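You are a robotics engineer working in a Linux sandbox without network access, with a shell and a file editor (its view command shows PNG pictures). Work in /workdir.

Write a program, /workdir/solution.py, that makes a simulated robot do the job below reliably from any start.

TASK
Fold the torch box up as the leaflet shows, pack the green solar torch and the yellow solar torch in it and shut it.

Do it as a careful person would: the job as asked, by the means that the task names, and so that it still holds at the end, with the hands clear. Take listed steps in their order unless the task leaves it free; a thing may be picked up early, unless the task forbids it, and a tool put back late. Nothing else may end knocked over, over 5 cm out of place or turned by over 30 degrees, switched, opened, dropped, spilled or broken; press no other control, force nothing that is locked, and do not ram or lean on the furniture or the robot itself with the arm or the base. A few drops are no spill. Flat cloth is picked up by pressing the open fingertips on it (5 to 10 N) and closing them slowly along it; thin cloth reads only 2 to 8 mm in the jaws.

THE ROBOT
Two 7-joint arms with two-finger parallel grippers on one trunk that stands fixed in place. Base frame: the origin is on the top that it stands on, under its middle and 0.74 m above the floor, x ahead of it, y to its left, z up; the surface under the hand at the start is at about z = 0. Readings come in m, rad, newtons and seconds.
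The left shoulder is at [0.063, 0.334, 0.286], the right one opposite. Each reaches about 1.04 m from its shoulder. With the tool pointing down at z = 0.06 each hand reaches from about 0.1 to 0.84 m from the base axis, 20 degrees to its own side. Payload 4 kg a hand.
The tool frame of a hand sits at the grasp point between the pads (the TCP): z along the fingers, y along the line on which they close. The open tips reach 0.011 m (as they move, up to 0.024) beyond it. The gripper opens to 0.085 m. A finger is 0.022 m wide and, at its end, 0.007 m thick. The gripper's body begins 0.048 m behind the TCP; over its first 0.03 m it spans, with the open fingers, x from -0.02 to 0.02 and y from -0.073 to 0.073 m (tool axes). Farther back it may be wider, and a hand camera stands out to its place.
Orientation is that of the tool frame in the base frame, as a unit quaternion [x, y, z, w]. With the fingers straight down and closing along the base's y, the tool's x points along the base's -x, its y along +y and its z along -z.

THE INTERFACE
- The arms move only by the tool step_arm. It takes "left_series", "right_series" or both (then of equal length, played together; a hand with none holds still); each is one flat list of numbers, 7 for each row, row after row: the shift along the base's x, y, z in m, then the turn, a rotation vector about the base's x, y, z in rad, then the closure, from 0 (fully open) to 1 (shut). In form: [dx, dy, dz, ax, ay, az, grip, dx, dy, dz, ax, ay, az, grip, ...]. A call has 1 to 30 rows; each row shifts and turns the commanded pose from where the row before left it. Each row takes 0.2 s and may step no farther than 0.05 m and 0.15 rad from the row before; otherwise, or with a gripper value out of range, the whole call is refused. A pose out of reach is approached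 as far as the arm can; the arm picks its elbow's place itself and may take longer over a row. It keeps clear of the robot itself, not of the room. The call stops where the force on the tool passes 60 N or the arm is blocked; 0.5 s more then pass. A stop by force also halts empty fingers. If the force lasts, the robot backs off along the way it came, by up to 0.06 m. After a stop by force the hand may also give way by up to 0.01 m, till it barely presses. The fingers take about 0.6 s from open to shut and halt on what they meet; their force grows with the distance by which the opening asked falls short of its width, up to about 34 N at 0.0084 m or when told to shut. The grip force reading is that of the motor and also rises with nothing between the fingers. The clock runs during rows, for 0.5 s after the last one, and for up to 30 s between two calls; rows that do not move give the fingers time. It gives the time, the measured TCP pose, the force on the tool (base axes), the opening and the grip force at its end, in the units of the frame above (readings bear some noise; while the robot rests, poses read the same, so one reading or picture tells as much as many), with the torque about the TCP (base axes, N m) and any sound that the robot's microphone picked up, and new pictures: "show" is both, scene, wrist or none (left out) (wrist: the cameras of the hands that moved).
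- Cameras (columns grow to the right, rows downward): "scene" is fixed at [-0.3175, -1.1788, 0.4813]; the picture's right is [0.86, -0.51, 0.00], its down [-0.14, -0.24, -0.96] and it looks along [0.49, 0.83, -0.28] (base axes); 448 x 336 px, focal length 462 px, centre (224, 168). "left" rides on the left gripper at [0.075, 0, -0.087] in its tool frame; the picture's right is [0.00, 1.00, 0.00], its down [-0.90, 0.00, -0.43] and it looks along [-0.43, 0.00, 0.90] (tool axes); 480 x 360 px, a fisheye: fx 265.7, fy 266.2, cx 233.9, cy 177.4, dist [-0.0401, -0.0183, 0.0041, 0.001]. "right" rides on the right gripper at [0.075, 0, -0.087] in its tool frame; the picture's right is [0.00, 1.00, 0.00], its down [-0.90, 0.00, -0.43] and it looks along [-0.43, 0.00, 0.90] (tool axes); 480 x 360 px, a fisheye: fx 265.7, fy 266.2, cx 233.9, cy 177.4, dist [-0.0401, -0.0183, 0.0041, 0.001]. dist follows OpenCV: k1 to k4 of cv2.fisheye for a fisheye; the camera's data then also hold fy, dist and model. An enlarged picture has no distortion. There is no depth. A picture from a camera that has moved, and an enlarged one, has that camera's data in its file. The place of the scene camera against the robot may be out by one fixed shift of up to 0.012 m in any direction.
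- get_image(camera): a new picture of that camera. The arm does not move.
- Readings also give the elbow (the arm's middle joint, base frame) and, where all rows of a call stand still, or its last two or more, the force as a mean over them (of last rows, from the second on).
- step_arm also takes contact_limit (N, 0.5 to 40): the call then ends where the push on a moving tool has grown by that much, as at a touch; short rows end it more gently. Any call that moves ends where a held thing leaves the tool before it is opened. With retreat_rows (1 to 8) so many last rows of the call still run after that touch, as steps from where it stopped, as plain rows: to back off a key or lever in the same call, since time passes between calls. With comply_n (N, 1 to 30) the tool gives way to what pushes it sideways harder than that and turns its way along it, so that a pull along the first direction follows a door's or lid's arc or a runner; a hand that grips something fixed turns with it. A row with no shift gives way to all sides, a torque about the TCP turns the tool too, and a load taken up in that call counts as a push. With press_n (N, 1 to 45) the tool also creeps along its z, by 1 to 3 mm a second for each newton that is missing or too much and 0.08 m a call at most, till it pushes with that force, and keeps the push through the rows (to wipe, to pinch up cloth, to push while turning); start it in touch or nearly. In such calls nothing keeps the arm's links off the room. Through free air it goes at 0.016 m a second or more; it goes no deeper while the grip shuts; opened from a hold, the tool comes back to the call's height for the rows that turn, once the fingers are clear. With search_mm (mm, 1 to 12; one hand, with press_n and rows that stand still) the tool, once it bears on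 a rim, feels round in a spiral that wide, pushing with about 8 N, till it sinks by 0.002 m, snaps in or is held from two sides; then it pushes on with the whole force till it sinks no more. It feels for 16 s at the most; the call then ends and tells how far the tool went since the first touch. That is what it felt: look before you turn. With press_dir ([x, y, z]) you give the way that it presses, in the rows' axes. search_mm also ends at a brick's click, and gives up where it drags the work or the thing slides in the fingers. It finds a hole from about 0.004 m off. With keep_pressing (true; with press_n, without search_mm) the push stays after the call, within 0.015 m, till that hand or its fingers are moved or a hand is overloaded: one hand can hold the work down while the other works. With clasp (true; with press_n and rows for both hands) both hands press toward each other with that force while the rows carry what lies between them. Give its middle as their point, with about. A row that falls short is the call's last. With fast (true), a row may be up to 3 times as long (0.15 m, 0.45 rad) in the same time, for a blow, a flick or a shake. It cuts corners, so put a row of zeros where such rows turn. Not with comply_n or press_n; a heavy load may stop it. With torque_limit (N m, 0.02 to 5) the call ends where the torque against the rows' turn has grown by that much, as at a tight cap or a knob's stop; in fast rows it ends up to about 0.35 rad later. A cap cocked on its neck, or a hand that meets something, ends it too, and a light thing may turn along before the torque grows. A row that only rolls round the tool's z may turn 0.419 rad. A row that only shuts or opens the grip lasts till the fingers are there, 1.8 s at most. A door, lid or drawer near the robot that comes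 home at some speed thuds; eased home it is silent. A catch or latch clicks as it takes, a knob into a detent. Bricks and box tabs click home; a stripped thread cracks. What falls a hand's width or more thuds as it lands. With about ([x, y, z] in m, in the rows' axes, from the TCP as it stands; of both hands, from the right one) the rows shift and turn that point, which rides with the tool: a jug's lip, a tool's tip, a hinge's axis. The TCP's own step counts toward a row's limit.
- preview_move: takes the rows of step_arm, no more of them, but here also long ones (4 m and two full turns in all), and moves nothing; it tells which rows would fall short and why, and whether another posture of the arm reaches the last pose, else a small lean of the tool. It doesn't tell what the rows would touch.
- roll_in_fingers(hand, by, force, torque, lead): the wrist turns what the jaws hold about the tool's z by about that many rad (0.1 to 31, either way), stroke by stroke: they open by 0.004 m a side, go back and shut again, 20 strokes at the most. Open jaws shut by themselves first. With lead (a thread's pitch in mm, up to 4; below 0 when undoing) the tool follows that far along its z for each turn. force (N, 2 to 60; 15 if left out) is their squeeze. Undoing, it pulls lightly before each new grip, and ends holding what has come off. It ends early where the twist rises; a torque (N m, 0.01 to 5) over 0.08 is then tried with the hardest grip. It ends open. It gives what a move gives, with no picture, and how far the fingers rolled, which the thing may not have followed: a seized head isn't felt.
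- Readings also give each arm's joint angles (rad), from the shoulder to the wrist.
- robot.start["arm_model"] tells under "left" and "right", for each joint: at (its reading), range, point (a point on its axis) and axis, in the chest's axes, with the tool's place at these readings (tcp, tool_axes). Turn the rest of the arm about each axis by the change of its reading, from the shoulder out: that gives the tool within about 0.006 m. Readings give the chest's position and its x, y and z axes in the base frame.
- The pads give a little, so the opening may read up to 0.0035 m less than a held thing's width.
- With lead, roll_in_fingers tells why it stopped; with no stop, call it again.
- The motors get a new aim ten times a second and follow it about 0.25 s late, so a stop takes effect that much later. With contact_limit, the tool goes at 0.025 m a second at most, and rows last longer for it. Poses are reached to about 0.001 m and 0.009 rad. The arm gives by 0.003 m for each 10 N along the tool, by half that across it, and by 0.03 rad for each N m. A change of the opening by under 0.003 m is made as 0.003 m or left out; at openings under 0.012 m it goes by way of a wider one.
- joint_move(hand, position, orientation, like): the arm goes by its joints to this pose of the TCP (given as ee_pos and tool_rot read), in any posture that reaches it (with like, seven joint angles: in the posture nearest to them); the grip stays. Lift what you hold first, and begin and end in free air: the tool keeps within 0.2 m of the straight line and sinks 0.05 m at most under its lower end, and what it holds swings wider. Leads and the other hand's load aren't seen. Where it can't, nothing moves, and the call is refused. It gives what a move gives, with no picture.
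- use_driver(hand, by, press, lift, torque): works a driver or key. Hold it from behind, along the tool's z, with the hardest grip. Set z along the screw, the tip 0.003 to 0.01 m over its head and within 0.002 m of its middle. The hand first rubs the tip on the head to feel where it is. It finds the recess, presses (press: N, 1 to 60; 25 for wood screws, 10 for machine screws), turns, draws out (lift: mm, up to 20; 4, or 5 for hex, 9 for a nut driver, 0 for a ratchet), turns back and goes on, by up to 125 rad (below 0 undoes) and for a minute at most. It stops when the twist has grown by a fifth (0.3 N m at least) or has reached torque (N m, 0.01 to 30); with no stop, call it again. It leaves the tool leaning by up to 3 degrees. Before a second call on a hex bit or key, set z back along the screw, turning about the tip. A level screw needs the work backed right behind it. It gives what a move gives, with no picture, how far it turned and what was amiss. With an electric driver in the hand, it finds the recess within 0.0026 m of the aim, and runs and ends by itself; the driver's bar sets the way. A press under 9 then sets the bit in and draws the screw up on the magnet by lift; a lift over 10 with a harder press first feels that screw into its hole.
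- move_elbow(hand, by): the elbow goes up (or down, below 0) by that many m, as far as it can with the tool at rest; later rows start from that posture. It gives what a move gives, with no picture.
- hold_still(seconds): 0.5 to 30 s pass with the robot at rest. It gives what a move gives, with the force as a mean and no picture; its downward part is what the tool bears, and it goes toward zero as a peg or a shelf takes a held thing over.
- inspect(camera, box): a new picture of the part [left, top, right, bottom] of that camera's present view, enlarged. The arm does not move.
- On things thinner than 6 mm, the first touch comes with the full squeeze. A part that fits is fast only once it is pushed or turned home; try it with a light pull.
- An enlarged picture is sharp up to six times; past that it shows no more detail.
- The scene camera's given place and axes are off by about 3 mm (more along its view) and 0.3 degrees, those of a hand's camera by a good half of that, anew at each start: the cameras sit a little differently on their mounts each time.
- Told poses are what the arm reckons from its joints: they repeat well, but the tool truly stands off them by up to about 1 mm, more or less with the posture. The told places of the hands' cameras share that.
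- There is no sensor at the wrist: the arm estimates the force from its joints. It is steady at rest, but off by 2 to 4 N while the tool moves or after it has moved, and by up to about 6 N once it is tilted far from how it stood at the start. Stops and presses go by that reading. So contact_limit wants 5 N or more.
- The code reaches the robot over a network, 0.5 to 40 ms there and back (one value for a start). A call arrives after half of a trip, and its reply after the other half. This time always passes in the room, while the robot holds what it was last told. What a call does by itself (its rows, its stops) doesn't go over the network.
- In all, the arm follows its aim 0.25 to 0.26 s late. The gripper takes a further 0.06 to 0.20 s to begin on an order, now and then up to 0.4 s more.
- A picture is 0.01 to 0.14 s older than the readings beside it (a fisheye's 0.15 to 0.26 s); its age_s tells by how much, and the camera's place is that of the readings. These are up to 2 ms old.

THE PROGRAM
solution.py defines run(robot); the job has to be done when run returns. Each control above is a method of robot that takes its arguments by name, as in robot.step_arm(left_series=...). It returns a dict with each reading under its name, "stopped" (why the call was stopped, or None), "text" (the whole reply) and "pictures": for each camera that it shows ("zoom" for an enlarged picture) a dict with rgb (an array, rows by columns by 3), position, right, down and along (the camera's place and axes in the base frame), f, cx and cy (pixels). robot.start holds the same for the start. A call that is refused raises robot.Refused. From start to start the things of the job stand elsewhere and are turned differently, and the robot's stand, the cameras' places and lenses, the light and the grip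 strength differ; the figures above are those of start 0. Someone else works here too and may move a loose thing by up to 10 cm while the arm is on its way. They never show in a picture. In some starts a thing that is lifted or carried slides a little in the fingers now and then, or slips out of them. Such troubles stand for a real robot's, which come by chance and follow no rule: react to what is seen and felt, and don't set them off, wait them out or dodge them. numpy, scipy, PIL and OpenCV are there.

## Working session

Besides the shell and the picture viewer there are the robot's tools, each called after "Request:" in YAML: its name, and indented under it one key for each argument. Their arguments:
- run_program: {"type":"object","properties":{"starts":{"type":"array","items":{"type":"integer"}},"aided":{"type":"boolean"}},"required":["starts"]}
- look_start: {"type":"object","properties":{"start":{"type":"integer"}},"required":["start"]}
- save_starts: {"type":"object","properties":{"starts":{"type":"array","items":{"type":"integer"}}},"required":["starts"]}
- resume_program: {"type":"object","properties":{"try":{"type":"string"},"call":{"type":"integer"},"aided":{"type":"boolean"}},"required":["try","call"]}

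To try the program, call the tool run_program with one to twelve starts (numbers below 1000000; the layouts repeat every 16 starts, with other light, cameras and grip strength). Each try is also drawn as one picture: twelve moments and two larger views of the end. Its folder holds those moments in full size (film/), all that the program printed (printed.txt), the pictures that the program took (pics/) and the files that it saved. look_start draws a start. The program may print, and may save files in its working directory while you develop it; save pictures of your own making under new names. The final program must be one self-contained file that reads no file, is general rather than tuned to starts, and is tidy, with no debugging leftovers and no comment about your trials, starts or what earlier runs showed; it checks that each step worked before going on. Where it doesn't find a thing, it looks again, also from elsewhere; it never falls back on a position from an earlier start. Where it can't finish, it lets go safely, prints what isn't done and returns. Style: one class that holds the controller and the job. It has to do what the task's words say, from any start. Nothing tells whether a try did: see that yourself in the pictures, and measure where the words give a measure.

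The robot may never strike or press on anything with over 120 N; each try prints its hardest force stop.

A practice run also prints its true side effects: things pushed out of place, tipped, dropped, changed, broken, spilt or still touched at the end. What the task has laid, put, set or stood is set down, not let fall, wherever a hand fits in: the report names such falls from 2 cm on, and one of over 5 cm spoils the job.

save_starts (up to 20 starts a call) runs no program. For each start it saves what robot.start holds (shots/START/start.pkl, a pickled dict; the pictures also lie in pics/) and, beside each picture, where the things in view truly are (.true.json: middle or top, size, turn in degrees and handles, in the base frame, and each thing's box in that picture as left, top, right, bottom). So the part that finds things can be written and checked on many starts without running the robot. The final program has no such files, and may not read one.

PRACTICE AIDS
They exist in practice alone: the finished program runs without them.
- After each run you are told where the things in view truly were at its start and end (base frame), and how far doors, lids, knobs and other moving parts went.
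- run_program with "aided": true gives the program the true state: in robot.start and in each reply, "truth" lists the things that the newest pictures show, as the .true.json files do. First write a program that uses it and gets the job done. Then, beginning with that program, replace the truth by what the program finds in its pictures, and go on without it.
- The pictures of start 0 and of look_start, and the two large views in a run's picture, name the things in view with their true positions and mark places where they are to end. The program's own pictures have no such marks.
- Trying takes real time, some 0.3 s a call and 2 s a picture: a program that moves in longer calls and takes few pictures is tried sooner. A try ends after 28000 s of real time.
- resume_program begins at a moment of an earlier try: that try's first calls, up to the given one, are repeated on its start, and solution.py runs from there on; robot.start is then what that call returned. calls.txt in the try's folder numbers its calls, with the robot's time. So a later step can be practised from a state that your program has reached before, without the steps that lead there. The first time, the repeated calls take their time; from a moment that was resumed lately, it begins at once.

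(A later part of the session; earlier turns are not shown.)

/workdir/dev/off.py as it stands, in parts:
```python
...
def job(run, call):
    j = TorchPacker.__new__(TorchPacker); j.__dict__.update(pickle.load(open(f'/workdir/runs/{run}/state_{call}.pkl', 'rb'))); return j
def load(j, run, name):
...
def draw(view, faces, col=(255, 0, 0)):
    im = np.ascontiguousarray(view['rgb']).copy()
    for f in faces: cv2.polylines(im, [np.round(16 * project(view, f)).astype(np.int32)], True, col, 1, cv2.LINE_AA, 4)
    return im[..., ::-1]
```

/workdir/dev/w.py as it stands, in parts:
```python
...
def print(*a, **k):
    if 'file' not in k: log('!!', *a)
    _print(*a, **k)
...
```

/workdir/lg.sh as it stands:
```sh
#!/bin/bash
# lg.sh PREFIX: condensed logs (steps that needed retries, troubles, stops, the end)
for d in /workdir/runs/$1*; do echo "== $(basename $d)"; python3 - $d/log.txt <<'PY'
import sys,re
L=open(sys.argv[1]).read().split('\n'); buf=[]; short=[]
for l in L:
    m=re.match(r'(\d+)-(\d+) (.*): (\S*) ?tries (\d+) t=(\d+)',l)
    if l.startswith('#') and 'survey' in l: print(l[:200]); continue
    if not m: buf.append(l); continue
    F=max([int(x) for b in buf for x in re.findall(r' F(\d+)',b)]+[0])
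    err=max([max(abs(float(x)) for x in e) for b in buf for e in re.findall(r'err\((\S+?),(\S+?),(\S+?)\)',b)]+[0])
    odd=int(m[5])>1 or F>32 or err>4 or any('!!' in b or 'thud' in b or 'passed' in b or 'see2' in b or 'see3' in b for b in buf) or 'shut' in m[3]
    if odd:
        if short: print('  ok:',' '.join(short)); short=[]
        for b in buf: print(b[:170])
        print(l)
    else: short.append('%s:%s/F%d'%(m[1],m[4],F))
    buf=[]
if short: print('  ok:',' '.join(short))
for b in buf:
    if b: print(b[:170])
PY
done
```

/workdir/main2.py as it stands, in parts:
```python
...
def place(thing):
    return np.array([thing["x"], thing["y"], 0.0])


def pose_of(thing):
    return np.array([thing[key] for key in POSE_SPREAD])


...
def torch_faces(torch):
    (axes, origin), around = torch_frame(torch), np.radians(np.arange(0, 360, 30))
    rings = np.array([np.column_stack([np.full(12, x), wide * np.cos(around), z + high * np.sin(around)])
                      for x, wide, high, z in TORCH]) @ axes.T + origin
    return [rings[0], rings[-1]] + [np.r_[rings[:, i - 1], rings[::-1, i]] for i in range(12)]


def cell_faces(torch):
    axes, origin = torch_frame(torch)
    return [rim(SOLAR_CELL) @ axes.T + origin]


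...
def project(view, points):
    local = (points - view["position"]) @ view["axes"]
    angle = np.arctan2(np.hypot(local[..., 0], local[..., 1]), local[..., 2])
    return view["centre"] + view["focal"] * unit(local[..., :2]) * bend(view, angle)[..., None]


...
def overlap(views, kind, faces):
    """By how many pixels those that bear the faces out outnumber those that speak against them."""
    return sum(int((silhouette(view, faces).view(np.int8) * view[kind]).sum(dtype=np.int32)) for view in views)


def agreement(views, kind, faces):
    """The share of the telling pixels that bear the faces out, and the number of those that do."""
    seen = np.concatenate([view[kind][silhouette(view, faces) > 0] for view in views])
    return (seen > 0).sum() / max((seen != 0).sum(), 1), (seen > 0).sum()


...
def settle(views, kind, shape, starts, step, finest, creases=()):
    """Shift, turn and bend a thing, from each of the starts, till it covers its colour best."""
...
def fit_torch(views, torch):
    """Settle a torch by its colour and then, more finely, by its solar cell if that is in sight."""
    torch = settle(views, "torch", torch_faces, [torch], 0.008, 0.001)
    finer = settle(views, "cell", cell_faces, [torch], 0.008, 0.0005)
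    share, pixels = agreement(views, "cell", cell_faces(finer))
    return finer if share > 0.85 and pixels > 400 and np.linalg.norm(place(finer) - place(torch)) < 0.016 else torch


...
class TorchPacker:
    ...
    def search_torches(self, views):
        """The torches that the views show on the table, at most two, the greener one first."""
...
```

Request:
run_program:
  starts: [312,328,311,308,305,317]

```text
start 312: the program ran to its end; ended at 2034 s after 936 calls; force stops 0; side effects: none; picture: runs/129_start312/film.png
truly, at the start (base frame, m): torch box middle [0.0, 0.175, 0.001], turned 172.0 degrees; green solar torch middle [0.046, -0.219, 0.024], turned 100.0 degrees; torch box inside top [0.0, 0.174, 0.002], turned 172.0 degrees; yellow solar torch middle [0.043, 0.488, 0.024], turned 50.0 degrees; torch box left back ear middle [0.12, 0.048, 0.001], turned to 0.0 degrees (shut 90.0, open 0.0); torch box left side middle [0.135, 0.156, 0.001], turned to 0.0 degrees (shut 90.0, open 0.0)
truly, at the end (base frame, m): solar lid middle [-0.033, -0.65, 0.005], turned 90.0 degrees
truly, parts that move: torch box left back ear turns from 90 (shut) to 0 (open) degrees: 0 at the start, -56.9 to 153.2 on the way, 89.5 at the end; torch box left side turns from 90 (shut) to 0 (open) degrees: 0 at the start, 0 to 157.4 on the way, 89.9 at the end; torch box left front ear turns from 90 (shut) to 0 (open) degrees: -0 at the start, -57 to 152.8 on the way, 89.6 at the end; torch box inner wall turns from 90 (shut) to 0 (open) degrees: -0 at the start, -0.3 to 106 on the way, 92 at the end; torch box wall top turns from 90 (shut) to 0 (open) degrees: -0 at the start, -0 to 100.6 on the way, 87.4 at the end; torch box front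 wall turns from 90 (shut) to 0 (open) degrees: -0 at the start, -0.3 to 90.4 on the way, 89.6 at the end; torch box left lid wing turns from 90 (shut) to 0 (open) degrees: 0 at the start, 0 to 156.9 on the way, 92.2 at the end; torch box back wall turns from 90 (shut) to 0 (open) degrees: -0 at the start, -2.3 to 90.4 on the way, 88.2 at the end
While trying to fold the right front ear in: the right hand was short of its aim.
The box is folded, packed and shut.

start 328: the program ran to its end; ended at 2221 s after 1003 calls; force stops 0; side effects: none; picture: runs/129_start328/film.png
truly, at the start (base frame, m): torch box middle [0.0, 0.175, 0.001], turned 172.0 degrees; green solar torch middle [0.046, -0.219, 0.024], turned 100.0 degrees; torch box inside top [0.0, 0.174, 0.002], turned 172.0 degrees; yellow solar torch middle [0.043, 0.488, 0.024], turned 50.0 degrees; torch box left back ear middle [0.12, 0.048, 0.001], turned to 0.0 degrees (shut 90.0, open 0.0); torch box left side middle [0.135, 0.156, 0.001], turned to 0.0 degrees (shut 90.0, open 0.0)
truly, at the end (base frame, m): solar lid middle [-0.033, -0.65, 0.005], turned 90.0 degrees
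truly, parts that move: torch box left back ear turns from 90 (shut) to 0 (open) degrees: 0 at the start, -61.4 to 151.9 on the way, 89.7 at the end; torch box left side turns from 90 (shut) to 0 (open) degrees: 0 at the start, 0 to 158.6 on the way, 89.3 at the end; torch box left front ear turns from 90 (shut) to 0 (open) degrees: -0 at the start, -61.4 to 153 on the way, 89.6 at the end; torch box inner wall turns from 90 (shut) to 0 (open) degrees: -0 at the start, -0.3 to 106.5 on the way, 92.2 at the end; torch box wall top turns from 90 (shut) to 0 (open) degrees: -0 at the start, -0 to 100.5 on the way, 87.2 at the end; torch box front wall turns from 90 (shut) to 0 (open) degrees: -0 at the start, -0.4 to 90.4 on the way, 89.6 at the end; torch box left lid wing turns from 90 (shut) to 0 (open) degrees: 0 at the start, 0 to 157.1 on the way, 92.5 at the end; torch box back wall turns from 90 (shut) to 0 (open) degrees: -0 at the start, -2 to 90.4 on the way, 88.2 at the end
While trying to raise the left side: there is no place to lay a torch aside.
While trying to fold the right front ear in: the right hand was short of its aim.
While trying to pack the first torch: the torch does not go down.
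The box is folded, packed and shut.

start 311: the program ran to its end; ended at 1378 s after 634 calls; force stops 0; side effects: none; picture: runs/129_start311/film.png
truly, at the start (base frame, m): torch box middle [0.097, -0.155, 0.001], turned -177.0 degrees; green solar torch middle [0.186, -0.618, 0.024], turned 62.0 degrees; torch box inside top [0.097, -0.156, 0.002], turned -177.0 degrees; yellow solar torch middle [0.03, 0.169, 0.024], turned 95.0 degrees; torch box lid flap middle [0.112, -0.488, 0.001], turned to -0.0 degrees (shut 90.0, open 0.0); solar lid middle [0.067, -0.95, 0.005], turned 90.0 degrees; torch box left front ear middle [0.228, -0.039, 0.001], turned to -0.0 degrees (shut 90.0, open 0.0); mirror cone middle [-0.063, -0.95, 0.009], turned 90.0 degrees; torch box left side middle [0.234, -0.148, 0.001], turned to 0.0 degrees (shut 90.0, open 0.0); torch box right lid wing middle [-0.018, -0.391, 0.001], turned to 0.0 degrees (shut 90.0, open 0.0); torch box lid middle [0.108, -0.381, 0.001], turned to 0.0 degrees (shut 90.0, open 0.0)
truly, at the end (base frame, m): torch box wall top middle [0.26, 0.226, 0.067], turned to 86.2 degrees (shut 90.0, open 0.0); torch box front wall middle [0.26, 0.228, 0.034], turned to 89.6 degrees (shut 90.0, open 0.0); torch box inner wall middle [0.26, 0.223, 0.035], turned to 93.1 degrees (shut 90.0, open 0.0)
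truly, parts that move: torch box lid flap turns from 90 (shut) to 0 (open) degrees: -0 at the start, -0 to 99.4 on the way, 87.8 at the end; torch box left front ear turns from 90 (shut) to 0 (open) degrees: -0 at the start, -56.6 to 153.7 on the way, 89.6 at the end; torch box left side turns from 90 (shut) to 0 (open) degrees: 0 at the start, 0 to 157.3 on the way, 90.1 at the end; torch box right lid wing turns from 90 (shut) to 0 (open) degrees: 0 at the start, 0 to 155.9 on the way, 91.8 at the end; torch box lid turns from 90 (shut) to 0 (open) degrees: 0 at the start, -1.4 to 92.2 on the way, 92.2 at the end; torch box left lid wing turns from 90 (shut) to 0 (open) degrees: 0 at the start, 0 to 157.2 on the way, 92.5 at the end; torch box left back ear turns from 90 (shut) to 0 (open) degrees: 0 at the start, -56.5 to 152.3 on the way, 90 at the end; torch box inner wall turns from 90 (shut) to 0 (open) degrees: -0 at the start, -1.6 to 107 on the way, 93.1 at the end
The box is folded, packed and shut.

start 308: the program ran to its end; ended at 1293 s after 612 calls; force stops 0; side effects: none; picture: runs/129_start308/film.png
truly, at the start (base frame, m): torch box middle [0.114, 0.154, 0.001], turned 173.0 degrees; green solar torch middle [0.236, -0.257, 0.024], turned 97.0 degrees; torch box inside top [0.114, 0.153, 0.002], turned 173.0 degrees; yellow solar torch middle [0.209, 0.522, 0.024], turned 64.0 degrees; torch box left back ear middle [0.236, 0.029, 0.001], turned to 0.0 degrees (shut 90.0, open 0.0); torch box left side middle [0.25, 0.137, 0.001], turned to 0.0 degrees (shut 90.0, open 0.0); torch box left lid wing middle [0.211, -0.091, 0.001], turned to 0.0 degrees (shut 90.0, open 0.0); torch box left front ear middle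 [0.263, 0.245, 0.001], turned to -0.0 degrees (shut 90.0, open 0.0); torch box back wall middle [0.1, 0.039, 0.001], turned to -0.0 degrees (shut 90.0, open 0.0); torch box lid middle [0.087, -0.071, 0.001], turned to 0.0 degrees (shut 90.0, open 0.0); torch box front wall middle [0.129, 0.268, 0.001], turned to -0.0 degrees (shut 90.0, open 0.0); torch box lid flap middle [0.073, -0.178, 0.001], turned to -0.0 degrees (shut 90.0, open 0.0); torch box wall top middle [0.133, 0.303, 0.001], turned to -0.0 degrees (shut 90.0, open 0.0)
truly, at the end (base frame, m): solar lid middle [0.117, -0.6, 0.005], turned 90.0 degrees; mirror cone middle [-0.013, -0.6, 0.009], turned 90.0 degrees; lantern globe middle [-0.013, -0.72, 0.03], turned 90.0 degrees; lantern foot middle [0.037, -0.86, 0.02], turned 90.0 degrees; torch box wall top middle [0.245, 0.231, 0.067], turned to 86.4 degrees (shut 90.0, open 0.0); torch box front wall middle [0.245, 0.233, 0.034], turned to 89.6 degrees (shut 90.0, open 0.0); torch box inner wall middle [0.245, 0.228, 0.035], turned to 92.9 degrees (shut 90.0, open 0.0)
truly, parts that move: torch box left back ear turns from 90 (shut) to 0 (open) degrees: 0 at the start, -27.7 to 153.2 on the way, 89.5 at the end; torch box left side turns from 90 (shut) to 0 (open) degrees: 0 at the start, 0 to 149.7 on the way, 90 at the end; torch box left lid wing turns from 90 (shut) to 0 (open) degrees: 0 at the start, 0 to 158.4 on the way, 93.2 at the end; torch box left front ear turns from 90 (shut) to 0 (open) degrees: -0 at the start, -27.7 to 153.5 on the way, 89.6 at the end; torch box back wall turns from 90 (shut) to 0 (open) degrees: -0 at the start, -0.3 to 90.4 on the way, 88.2 at the end; torch box lid turns from 90 (shut) to 0 (open) degrees: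 0 at the start, -1.5 to 92.3 on the way, 92.3 at the end; torch box front wall turns from 90 (shut) to 0 (open) degrees: -0 at the start, -2.2 to 90.4 on the way, 89.6 at the end; torch box lid flap turns from 90 (shut) to 0 (open) degrees: -0 at the start, -0 to 97.8 on the way, 87.7 at the end
The box is folded, packed and shut.

start 305: the program ran to its end; ended at 1527 s after 725 calls; force stops 0; side effects: none; picture: runs/129_start305/film.png
truly, at the start (base frame, m): torch box middle [0.193, -0.121, 0.001], turned -166.0 degrees; green solar torch middle [0.118, -0.633, 0.024], turned 122.0 degrees; torch box inside top [0.194, -0.122, 0.002], turned -166.0 degrees; yellow solar torch middle [0.211, 0.136, 0.024], turned 68.0 degrees; solar lid middle [0.117, -0.95, 0.005], turned 90.0 degrees; mirror cone middle [-0.013, -0.95, 0.009], turned 90.0 degrees; torch box left side middle [0.326, -0.087, 0.001], turned to 0.0 degrees (shut 90.0, open 0.0); torch box left back ear middle [0.352, -0.193, 0.001], turned to 0.0 degrees (shut 90.0, open 0.0); lantern globe middle [-0.013, -1.07, 0.03], turned 90.0 degrees; torch box left front ear middle [0.298, 0.019, 0.001], turned to -0.0 degrees (shut 90.0, open 0.0); torch box left lid wing middle [0.373, -0.313, 0.001], turned to 0.0 degrees (shut 90.0, open 0.0)
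truly, at the end (base frame, m): torch box wall top middle [0.248, 0.226, 0.067], turned to 87.1 degrees (shut 90.0, open 0.0); solar lid middle [0.117, -0.95, 0.005], turned 90.0 degrees; torch box inner wall middle [0.248, 0.224, 0.035], turned to 92.3 degrees (shut 90.0, open 0.0)
truly, parts that move: torch box left side turns from 90 (shut) to 0 (open) degrees: 0 at the start, 0 to 157.5 on the way, 90.3 at the end; torch box left back ear turns from 90 (shut) to 0 (open) degrees: 0 at the start, -57.4 to 152.6 on the way, 89.6 at the end; torch box left front ear turns from 90 (shut) to 0 (open) degrees: -0 at the start, -57.4 to 152.8 on the way, 89.6 at the end; torch box left lid wing turns from 90 (shut) to 0 (open) degrees: 0 at the start, 0 to 157.6 on the way, 92.9 at the end; torch box lid flap turns from 90 (shut) to 0 (open) degrees: -0 at the start, -0 to 96.6 on the way, 87.5 at the end; torch box lid turns from 90 (shut) to 0 (open) degrees: -0 at the start, -1.5 to 92.5 on the way, 92.5 at the end; torch box right lid wing turns from 90 (shut) to 0 (open) degrees: 0 at the start, 0 to 155.9 on the way, 91.8 at the end; torch box front wall turns from 90 (shut) to 0 (open) degrees: -0 at the start, -0 to 90.4 on the way, 89.6 at the end
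The box is folded, packed and shut.

start 317: the program ran to its end; ended at 1459 s after 678 calls; force stops 0; side effects: none; picture: runs/129_start317/film.png
truly, at the start (base frame, m): torch box middle [0.256, -0.193, 0.001], turned 161.0 degrees; green solar torch middle [0.195, -0.542, 0.024], turned 100.0 degrees; torch box inside top [0.255, -0.194, 0.002], turned 161.0 degrees; yellow solar torch middle [0.175, 0.198, 0.024], turned 79.0 degrees; torch box left front ear middle [0.42, -0.134, 0.001], turned to -0.0 degrees (shut 90.0, open 0.0); torch box lid flap middle [0.147, -0.509, 0.001], turned to -0.0 degrees (shut 90.0, open 0.0); torch box inner wall middle [0.316, -0.018, 0.001], turned to -0.0 degrees (shut 90.0, open 0.0); torch box wall top middle [0.305, -0.051, 0.001], turned to -0.0 degrees (shut 90.0, open 0.0); torch box front wall middle [0.293, -0.084, 0.001], turned to -0.0 degrees (shut 90.0, open 0.0); torch box left lid wing middle [0.299, -0.452, 0.001], turned to 0.0 degrees (shut 90.0, open 0.0); torch box lid middle [0.182, -0.407, 0.001], turned to 0.0 degrees (shut 90.0, open 0.0); torch box left side middle [0.385, -0.238, 0.001], turned to -0.0 degrees (shut 90.0, open 0.0); solar lid middle [0.167, -0.95, 0.005], turned 90.0 degrees
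truly, at the end (base frame, m): solar lid middle [0.167, -0.95, 0.005], turned 90.0 degrees; torch box wall top middle [0.242, 0.228, 0.067], turned to 86.4 degrees (shut 90.0, open 0.0); torch box inner wall middle [0.242, 0.225, 0.035], turned to 93.0 degrees (shut 90.0, open 0.0)
truly, parts that move: torch box left front ear turns from 90 (shut) to 0 (open) degrees: -0 at the start, -55.8 to 153.8 on the way, 89.6 at the end; torch box lid flap turns from 90 (shut) to 0 (open) degrees: -0 at the start, -0 to 97.4 on the way, 88.1 at the end; torch box inner wall turns from 90 (shut) to 0 (open) degrees: -0 at the start, -0 to 107.4 on the way, 93 at the end; torch box wall top turns from 90 (shut) to 0 (open) degrees: -0 at the start, -0.1 to 100.5 on the way, 86.4 at the end; torch box front wall turns from 90 (shut) to 0 (open) degrees: -0 at the start, -1.6 to 90.4 on the way, 89.6 at the end; torch box left lid wing turns from 90 (shut) to 0 (open) degrees: 0 at the start, 0 to 157.3 on the way, 92.3 at the end; torch box lid turns from 90 (shut) to 0 (open) degrees: 0 at the start, -1.5 to 91.9 on the way, 91.9 at the end; torch box left side turns from 90 (shut) to 0 (open) degrees: -0 at the start, -0 to 157.1 on the way, 90.4 at the end
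The box is folded, packed and shut.
```

```bash
cd /workdir && cp -r src dev/src_v11; ./lg.sh 129 | grep -v -e twist -e survey | cut -c1-190
```

```text
== 129_start305
  ok: 6:/F0 45:l30/F23 111:l29/F25 172:r30/F9 202:l14/F9 237:l30/F4 274:r23/F13
   [326] pry 1.9/-1.8 2.2 3.7 0.4
  #354 see1 (0.274,-0.060,179.9)  ag 0.987 st 0.000 F21
   [382] pry 3.2/-1.8 3.4 4.5 -0.0
  #405 see1 (0.275,-0.059,179.8)  ag 0.986 st 0.000 F18
   [430] pry 2.9/-1.9 2.9 4.1 1.2
   [440] heard: click, click
  #451 see1 (0.275,-0.058,180.0) fw=90/None wt=90/None iw=90/None ag 0.988 st 0.000 F21
307-451 roll the front wall into its slots: l25 tries 3 t=923
  ok: 451:r29/F6 477:r27/F13 509:r30/F15 539:l28/F24 608:l24/F6 660:/F3
  #721 see1 (0.249,0.148,-179.3) bw=87/None lid=89/None flap=88/None ag 0.991 st 0.000 F4
686-721 shut the lid: l23 tries 1 t=1516
!! The box is folded, packed and shut.
== 129_start308
  ok: 6:/F0
   [65] pry 3.1/-1.9 2.2 3.7 4.2
  #78 see1 (0.114,0.154,172.8) ls=88/None lfe=-12/None lbe=-13/None ag 0.985 st 0.000 F33
45-78 raise the left side: l15 tries 1 t=160
  ok: 78:l27/F23 163:r30/F12 192:l14/F12 227:l30/F4 264:r25/F9 300:l25/F25 347:r30/F2 375:r30/F15 411:r30/F13 441:l30/F18 506:l22/F5 554:/F3
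  #608 see1 (0.246,0.151,-179.4) bw=87/None lid=88/None flap=88/None ag 0.992 st 0.000 F3
580-608 shut the lid: l24 tries 1 t=1281
!! The box is folded, packed and shut.
== 129_start311
  ok: 6:/F0 45:l27/F25 95:l21/F24 154:r30/F8 182:l30/F10 242:l30/F5 287:r30/F9 321:l18/F28 360:r30/F3 388:r30/F14 443:r30/F15 484:l30/F22 521:l23/F3 572:/F5
  #628 see1 (0.261,0.145,-179.3) bw=87/None lid=89/None flap=88/None ag 0.987 st 0.000 F4
592-628 shut the lid: l24 tries 1 t=1364
!! The box is folded, packed and shut.
== 129_start312
  ok: 6:/F0
  #60 grasp left w=44.3 [ 0.061 -0.219  0.033] None
  #82 see1 (0.002,0.175,172.1)  ag 0.981 st 0.000 F2
  #82 push left [  0.      0.176 172.062] -> [  0.068   0.136 173.427]
  #95 see1 (0.070,0.148,170.4)  ag 0.989 st 0.000 F10
  !! pushed [  0.07    0.148 170.382]
   [119] pry 0.2/0.1 -0.4 0.4 1.9 3.4 3.2
  #144 see1 (0.069,0.151,170.3) ls=92/None lfe=-29/None lbe=-29/None ag 0.975 st 0.000 F22
45-144 raise the left side: r27 tries 1 t=325
  ok: 144:l29/F25 207:l26/F13 294:r26/F10 365:r26/F12
   [420] right hand out of reach, approached as far as the arm can: row 3 (row 3: joint 1 at its end (1 is at the shoulder); short by 0.021 m and 0.035 rad) [('left', arr
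!! While trying to fold the right front ear in: the right hand was short of its aim.
   [421] right hand out of reach, approached as far as the arm can: row 2 (row 2: joint 1 at its end (1 is at the shoulder); short by 0.02 m and 0.035 rad) [('left', arra
  #432 see1 (0.166,-0.001,72.1)  ag 0.970 st 0.000 F3
  #456 torches [array([  0.16 ,   0.579, -90.7  ]), array([  0.043,   0.486, 139.5  ])] []
   [465] pin 10N lean 25
  #495 see1 (0.168,0.001,72.5) rfe=87/None ag 0.972 st 0.000 F11
413-495 fold the right front ear in: r30 tries 2 t=1064
  ok: 495:r17/F22 552:r30/F5 604:l30/F18 669:r19/F24 739:l28/F21 777:l26/F2
  #852 grasp left w=41.8 [0.053 0.48  0.029] None
  #869 see1 (0.123,-0.145,-47.8)  ag 0.979 st 0.046 F4
  #879 grasp left w=42.5 [0.066 0.621 0.029] None
  #900 see1 (0.125,-0.146,-47.8) flap=54/None rs=91/None lw=91/None ag 0.986 st 0.053 F3
836-900 pack the second torch:  tries 2 t=1941
  #927 see1 (0.118,-0.153,-47.3) bw=87/None lid=89/None flap=88/None ag 0.990 st 0.000 F3
900-927 shut the lid: l26 tries 1 t=2017
!! The box is folded, packed and shut.
== 129_start317
  ok: 6:/F0 45:r30/F21 110:l30/F21 144:r30/F8 235:l13/F10 271:l30/F10 314:r26/F10 349:l25/F21 396:r30/F8 425:r30/F15 458:r30/F17 491:l26/F21 558:l21/F4 610:/F4
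  #672 see1 (0.243,0.149,-179.1) bw=88/None lid=91/None flap=88/None ag 0.993 st 0.000 F4
635-672 shut the lid: l23 tries 1 t=1446
!! The box is folded, packed and shut.
== 129_start328
  ok: 6:/F0
!! While trying to raise the left side: there is no place to lay a torch aside.
  #58 see1 (-0.000,0.174,172.1)  ag 0.980 st 0.000 F2
  #83 torches [array([   0.047,   -0.22 , -169.9  ]), array([  0.045,   0.487, 141.   ])] []
  #92 grasp left w=44.4 [ 0.059 -0.218  0.033] None
  #118 see1 (-0.000,0.174,172.2)  ag 0.978 st 0.000 F4
  #118 push left [ -0.      0.174 172.134] -> [  0.068   0.134 173.499]
  #134 see1 (0.070,0.148,170.4)  ag 0.984 st 0.000 F9
  !! pushed [  0.07    0.148 170.379]
   [161] pry -0.3/0.1 0.4 1.9 3.4 3.3
  #186 see1 (0.070,0.149,170.5) ls=93/None lfe=-30/None lbe=-33/None ag 0.983 st 0.000 F27
45-186 raise the left side: r27 tries 2 t=414
  ok: 186:l29/F23 251:l25/F6 336:r26/F12 398:r16/F10
   [454] right hand out of reach, approached as far as the arm can: row 3 (row 3: joint 1 at its end (1 is at the shoulder); short by 0.019 m and 0.035 rad) [('left', arr
!! While trying to fold the right front ear in: the right hand was short of its aim.
   [455] right hand out of reach, approached as far as the arm can: row 2 (row 2: joint 1 at its end (1 is at the shoulder); short by 0.019 m and 0.035 rad) [('left', arr
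  #467 see1 (0.164,-0.009,70.8)  ag 0.976 st 0.000 F3
  #488 torches [array([ 0.162,  0.576, 91.6  ]), array([  0.041,   0.488, 139.8  ])] []
  #534 see1 (0.165,-0.007,71.0) rfe=87/None ag 0.984 st 0.000 F15
447-534 fold the right front ear in: r30 tries 2 t=1162
  ok: 534:r14/F22 589:r30/F5 640:l30/F17 703:r19/F22 741:l29/F18
  #805 see1 (0.158,-0.145,-12.2) floor=0/None bw=25/None ag 0.992 st 0.000 F4
  #820 see1 (0.126,-0.147,-47.9) rs=91/None ag 0.990 st 0.000 F3
  #831 grasp left w=42.8 [0.162 0.578 0.029] None
   [843] stop: stopped in row 2 (left hand): the force on the tool changed by as much as was asked; the commanded pose now li
!! While trying to pack the first torch: the torch does not go down.
   [852] stop: stopped in row 3 (left hand): the force on the tool changed by as much as was asked; the commanded pose now li
  #862 see1 (0.125,-0.144,-48.4) flap=53/None ag 0.995 st 0.041 F2
  #879 torches [array([  0.161,   0.573, -88.5  ]), array([  0.044,   0.485, 139.5  ])] []
  #888 grasp left w=42.4 [0.16  0.586 0.029] None
  #905 see1 (0.122,-0.146,-47.8) flap=56/None ag 0.988 st 0.000 F3
777-905 pack the first torch: l28 tries 2 t=1973
  #920 grasp left w=42.0 [0.054 0.478 0.029] None
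  #937 see1 (0.124,-0.146,-47.9) flap=54/None ag 0.993 st 0.046 F4
  #946 grasp left w=42.4 [0.069 0.618 0.029] None
  #965 see1 (0.123,-0.146,-48.1)  ag 0.992 st 0.055 F4
905-965 pack the second torch:  tries 2 t=2128
  #995 see1 (0.121,-0.148,-47.4) bw=88/None lid=91/None flap=88/None ag 0.987 st 0.000 F3
965-995 shut the lid: l28 tries 1 t=2206
!! The box is folded, packed and shut.
```

View /workdir/runs/129_start328/film.png

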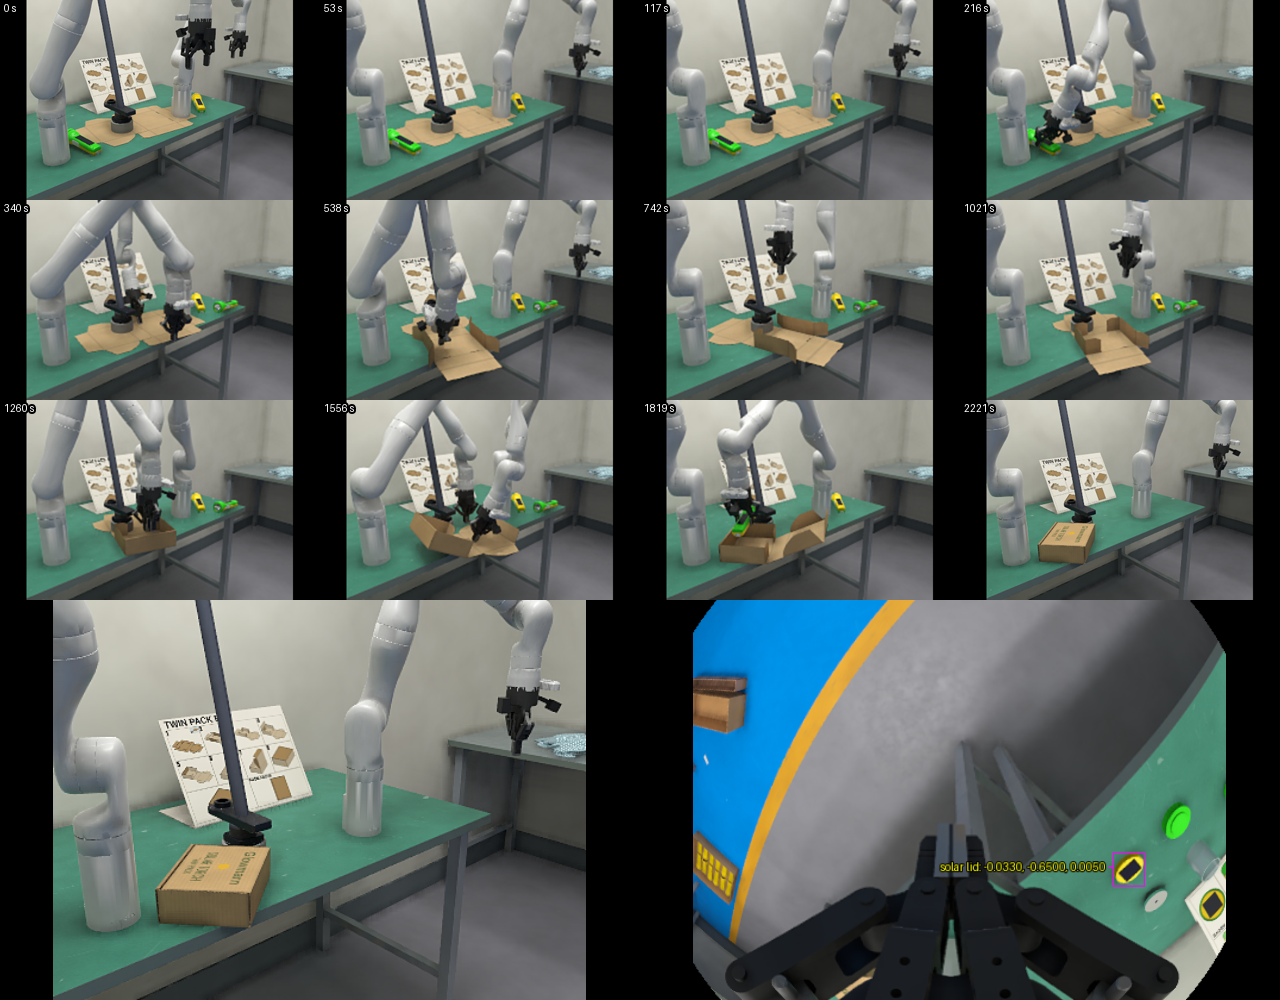

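```bash
cd /workdir && cat dev/off.py; ls runs/129_start328/pics | wc -l; ls runs/129_start328/pics | sed -n '60,100p' | tr '\n' ' '; sed -n '466,490p;826,845p' runs/129_start328/calls.txt | cut -c1-100 | grep -v step_arm
```

```text
import pickle, sys, time, json, os
sys.path.insert(0,'/workdir')
from main2 import *
np.set_printoptions(precision=3, suppress=True, linewidth=200)
def job(run, call):
    j = TorchPacker.__new__(TorchPacker); j.__dict__.update(pickle.load(open(f'/workdir/runs/{run}/state_{call}.pkl', 'rb'))); return j
def load(j, run, name):
    p = json.load(open(f'/workdir/runs/{run}/pics/{name}.json')); rgb = cv2.imread(f'/workdir/runs/{run}/pics/{name}.png')[..., ::-1]; hand = name.split('_')[1]
    view = remounted({"hand": hand, "position": np.array(p["position"]), "dist": list(p["dist"]), "axes": np.column_stack([p["right"], p["down"], p["along"]]), "centre": np.array([p["cx"], p["cy"]]), "focal": np.array([p["f"], p["fy"]])}, j.mount[hand])
    cam = j.camera[hand]; axes = view['axes'] @ cam['axes'].T; pos = view['position'] - axes @ cam['position']
    own = j.shape(hand, [(pos, axes, 1.0)])[0][0]
    screen = np.vstack([np.vstack([j.fixtures(), own[:ARM_BALLS]]) + [0, 0, 0, 0.008], own[ARM_BALLS + 3:]])
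    h, w = rgb.shape[:2]; pixels = np.stack(np.meshgrid(np.arange(0.5, w, 2), np.arange(0.5, h, 2)), axis=-1)
    covered = hidden(view["position"], rays(view, pixels), screen)
    return {**view, **colour_maps(rgb, covered.repeat(2, 0).repeat(2, 1)[:h, :w]), 'rgb': rgb}
def draw(view, faces, col=(255, 0, 0)):
    im = np.ascontiguousarray(view['rgb']).copy()
    for f in faces: cv2.polylines(im, [np.round(16 * project(view, f)).astype(np.int32)], True, col, 1, cv2.LINE_AA, 4)
    return im[..., ::-1]
158
219_right.png 236_left.json 236_left.png 246_left.json 246_left.png 259_right.json 259_right.png 289_right.json 289_right.png 307_left.json 307_left.png 316_left.json 316_left.png 334_right.json 334_right.png 380_left.json 380_left.png 385_left.json 385_left.png 394_left.json 394_left.png 400_left.json 400_left.png 445_right.json 445_right.png 461_left.json 461_left.png 496_right.json 496_right.png 517_left.json 517_left.png 524_left.json 524_left.png 529_left.json 529_left.png 538_left.json 538_left.png 551_left.json 551_left.png 586_right.json 586_right.png 467 1024.1 s get_image
469 1028.6 s move_elbow
474 1035.6 s get_image
476 1043.9 s move_elbow
477 1044.7 s move_elbow
479 1045.7 s get_image
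483 1054.0 s move_elbow
485 1057.7 s move_elbow
488 1060.1 s get_image
490 1072.0 s move_elbow
827 1788.4 s move_elbow
829 1789.4 s get_image
837 1813.7 s move_elbow
839 1819.5 s move_elbow
841 1820.5 s get_image
```

```bash
cd /workdir && export OMP_NUM_THREADS=1 OPENBLAS_NUM_THREADS=1 && ls runs/129_start328/pics | grep png | tr '\n' ' '; grep -n get_image runs/129_start328/calls.txt | awk '{print $1}' | tr '\n' ' ' | cut -c1-900
```

```text
000_left.png 000_right.png 000_scene.png 012_left.png 016_left.png 022_left.png 026_left.png 030_left.png 039_right.png 043_right.png 049_right.png 053_right.png 057_right.png 073_left.png 077_left.png 089_left.png 1000_right.png 1007_left.png 1019_left.png 1029_left.png 1035_left.png 103_left.png 1059_left.png 111_left.png 126_left.png 143_left.png 152_left.png 161_left.png 173_left.png 219_right.png 236_left.png 246_left.png 259_right.png 289_right.png 307_left.png 316_left.png 334_right.png 380_left.png 385_left.png 394_left.png 400_left.png 445_right.png 461_left.png 496_right.png 517_left.png 524_left.png 529_left.png 538_left.png 551_left.png 586_right.png 604_left.png 643_right.png 659_left.png 668_left.png 685_right.png 695_right.png 705_left.png 715_left.png 732_right.png 760_left.png 765_left.png 799_right.png 803_right.png 836_right.png 854_left.png 865_left.png 872_left.png 880_left.png 889_left.png 902_left.png 923_right.png 929_left.png 932_left.png 940_right.png 948_left.png 960_left.png 967_left.png 981_left.png 988_left.png 10:10 13:13 18:18 21:21 24:24 31:31 34:34 39:39 42:42 45:45 58:58 61:61 71:71 83:83 90:90 103:103 118:118 126:126 134:134 144:144 186:186 202:202 211:211 223:223 251:251 268:268 276:276 293:293 336:336 341:341 349:349 355:355 398:398 414:414 447:447 467:467 474:474 479:479 488:488 500:500 534:534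 552:552 589:589 605:605 614:614 630:630 640:640 649:649 659:659 676:676 703:703 708:708 741:741 745:745 777:777 795:795 805:805 812:812 820:820 829:829 841:841 862:862 868:868 871:871 879:879 886:886 898:898 905:905 918:918 925:925 937:937 944:944 956:956 965:965 971:971 995:995 
```

```bash
cd /workdir && export OMP_NUM_THREADS=1 OPENBLAS_NUM_THREADS=1 && sed -i 's/colour_maps(rgb, covered/colour_maps(rgb, np.median(j.casts[hand], axis=0), covered/' dev/off.py && cat > /tmp/t.py <<'E'
exec(open('/workdir/dev/off.py').read())
run = '129_start328'; j = job(run, 534)
V = [load(j, run, n) for n in ('524_left', '529_left', '538_left')]
t = j.search_torches(V); print(t)
H = load(j, run, '889_left')
ims = []
for v in V[:2] + [H]:
    im = draw(v, torch_faces(t[0]) + cell_faces(t[0])); c = project(v, place(t[0])).astype(int)
    c = np.clip(c, 80, [400, 280]); ims.append(cv2.resize(np.vstack([im[c[1]-80:c[1]+80, c[0]-80:c[0]+80], v['rgb'][c[1]-80:c[1]+80, c[0]-80:c[0]+80, ::-1]]), None, fx=2.5, fy=2.5))
cv2.imwrite('/workdir/a.png', np.hstack(ims))
for name, views in (('search', V), ('hover', [H])):
    for flip in (0, 180):
        s = {**t[0], 'yaw': t[0]['yaw'] + flip}
        a = settle(views, 'torch', torch_faces, [s], 0.008, 0.001); b = fit_torch(views, s)
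        print(name, flip, pose_of(a), overlap(views, 'torch', torch_faces(a)), pose_of(b), overlap(views, 'torch', torch_faces(b)), overlap(views, 'cell', cell_faces(b)), agreement(views, 'cell', cell_faces(b)), agreement(views, 'torch', torch_faces(b)))
E
python3 /tmp/t.py
```

```text
[{'x': np.float64(0.16213364158101323), 'y': np.float64(0.5757183719208859), 'yaw': np.float64(91.60000000000002)}, {'x': np.float64(0.04285707772150786), 'y': np.float64(0.4875773681027152), 'yaw': np.float64(139.39999999999998)}]
search 0 [ 0.162  0.576 91.6  ] 3889 [ 0.162  0.576 91.6  ] 3889 180 (np.float64(0.5417439703153989), np.int64(1168)) (np.float64(0.8505498467640166), np.int64(4718))
search 180 [  0.162   0.583 -89.6  ] 5290 [  0.161   0.581 -89.   ] 5112 1785 (np.float64(0.9528158295281582), np.int64(1878)) (np.float64(0.9826283987915407), np.int64(5204))
hover 0 [ 0.162  0.593 91.6  ] 5855 [ 0.162  0.593 91.6  ] 5855 4070 (np.float64(0.9280605805637357), np.int64(4412)) (np.float64(0.8894505786883065), np.int64(6686))
hover 180 [  0.162   0.576 -90.4  ] 7657 [  0.161   0.581 -89.8  ] 7608 6454 (np.float64(0.9993809965954813), np.int64(6458)) (np.float64(0.9918541505042668), np.int64(7671))
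```

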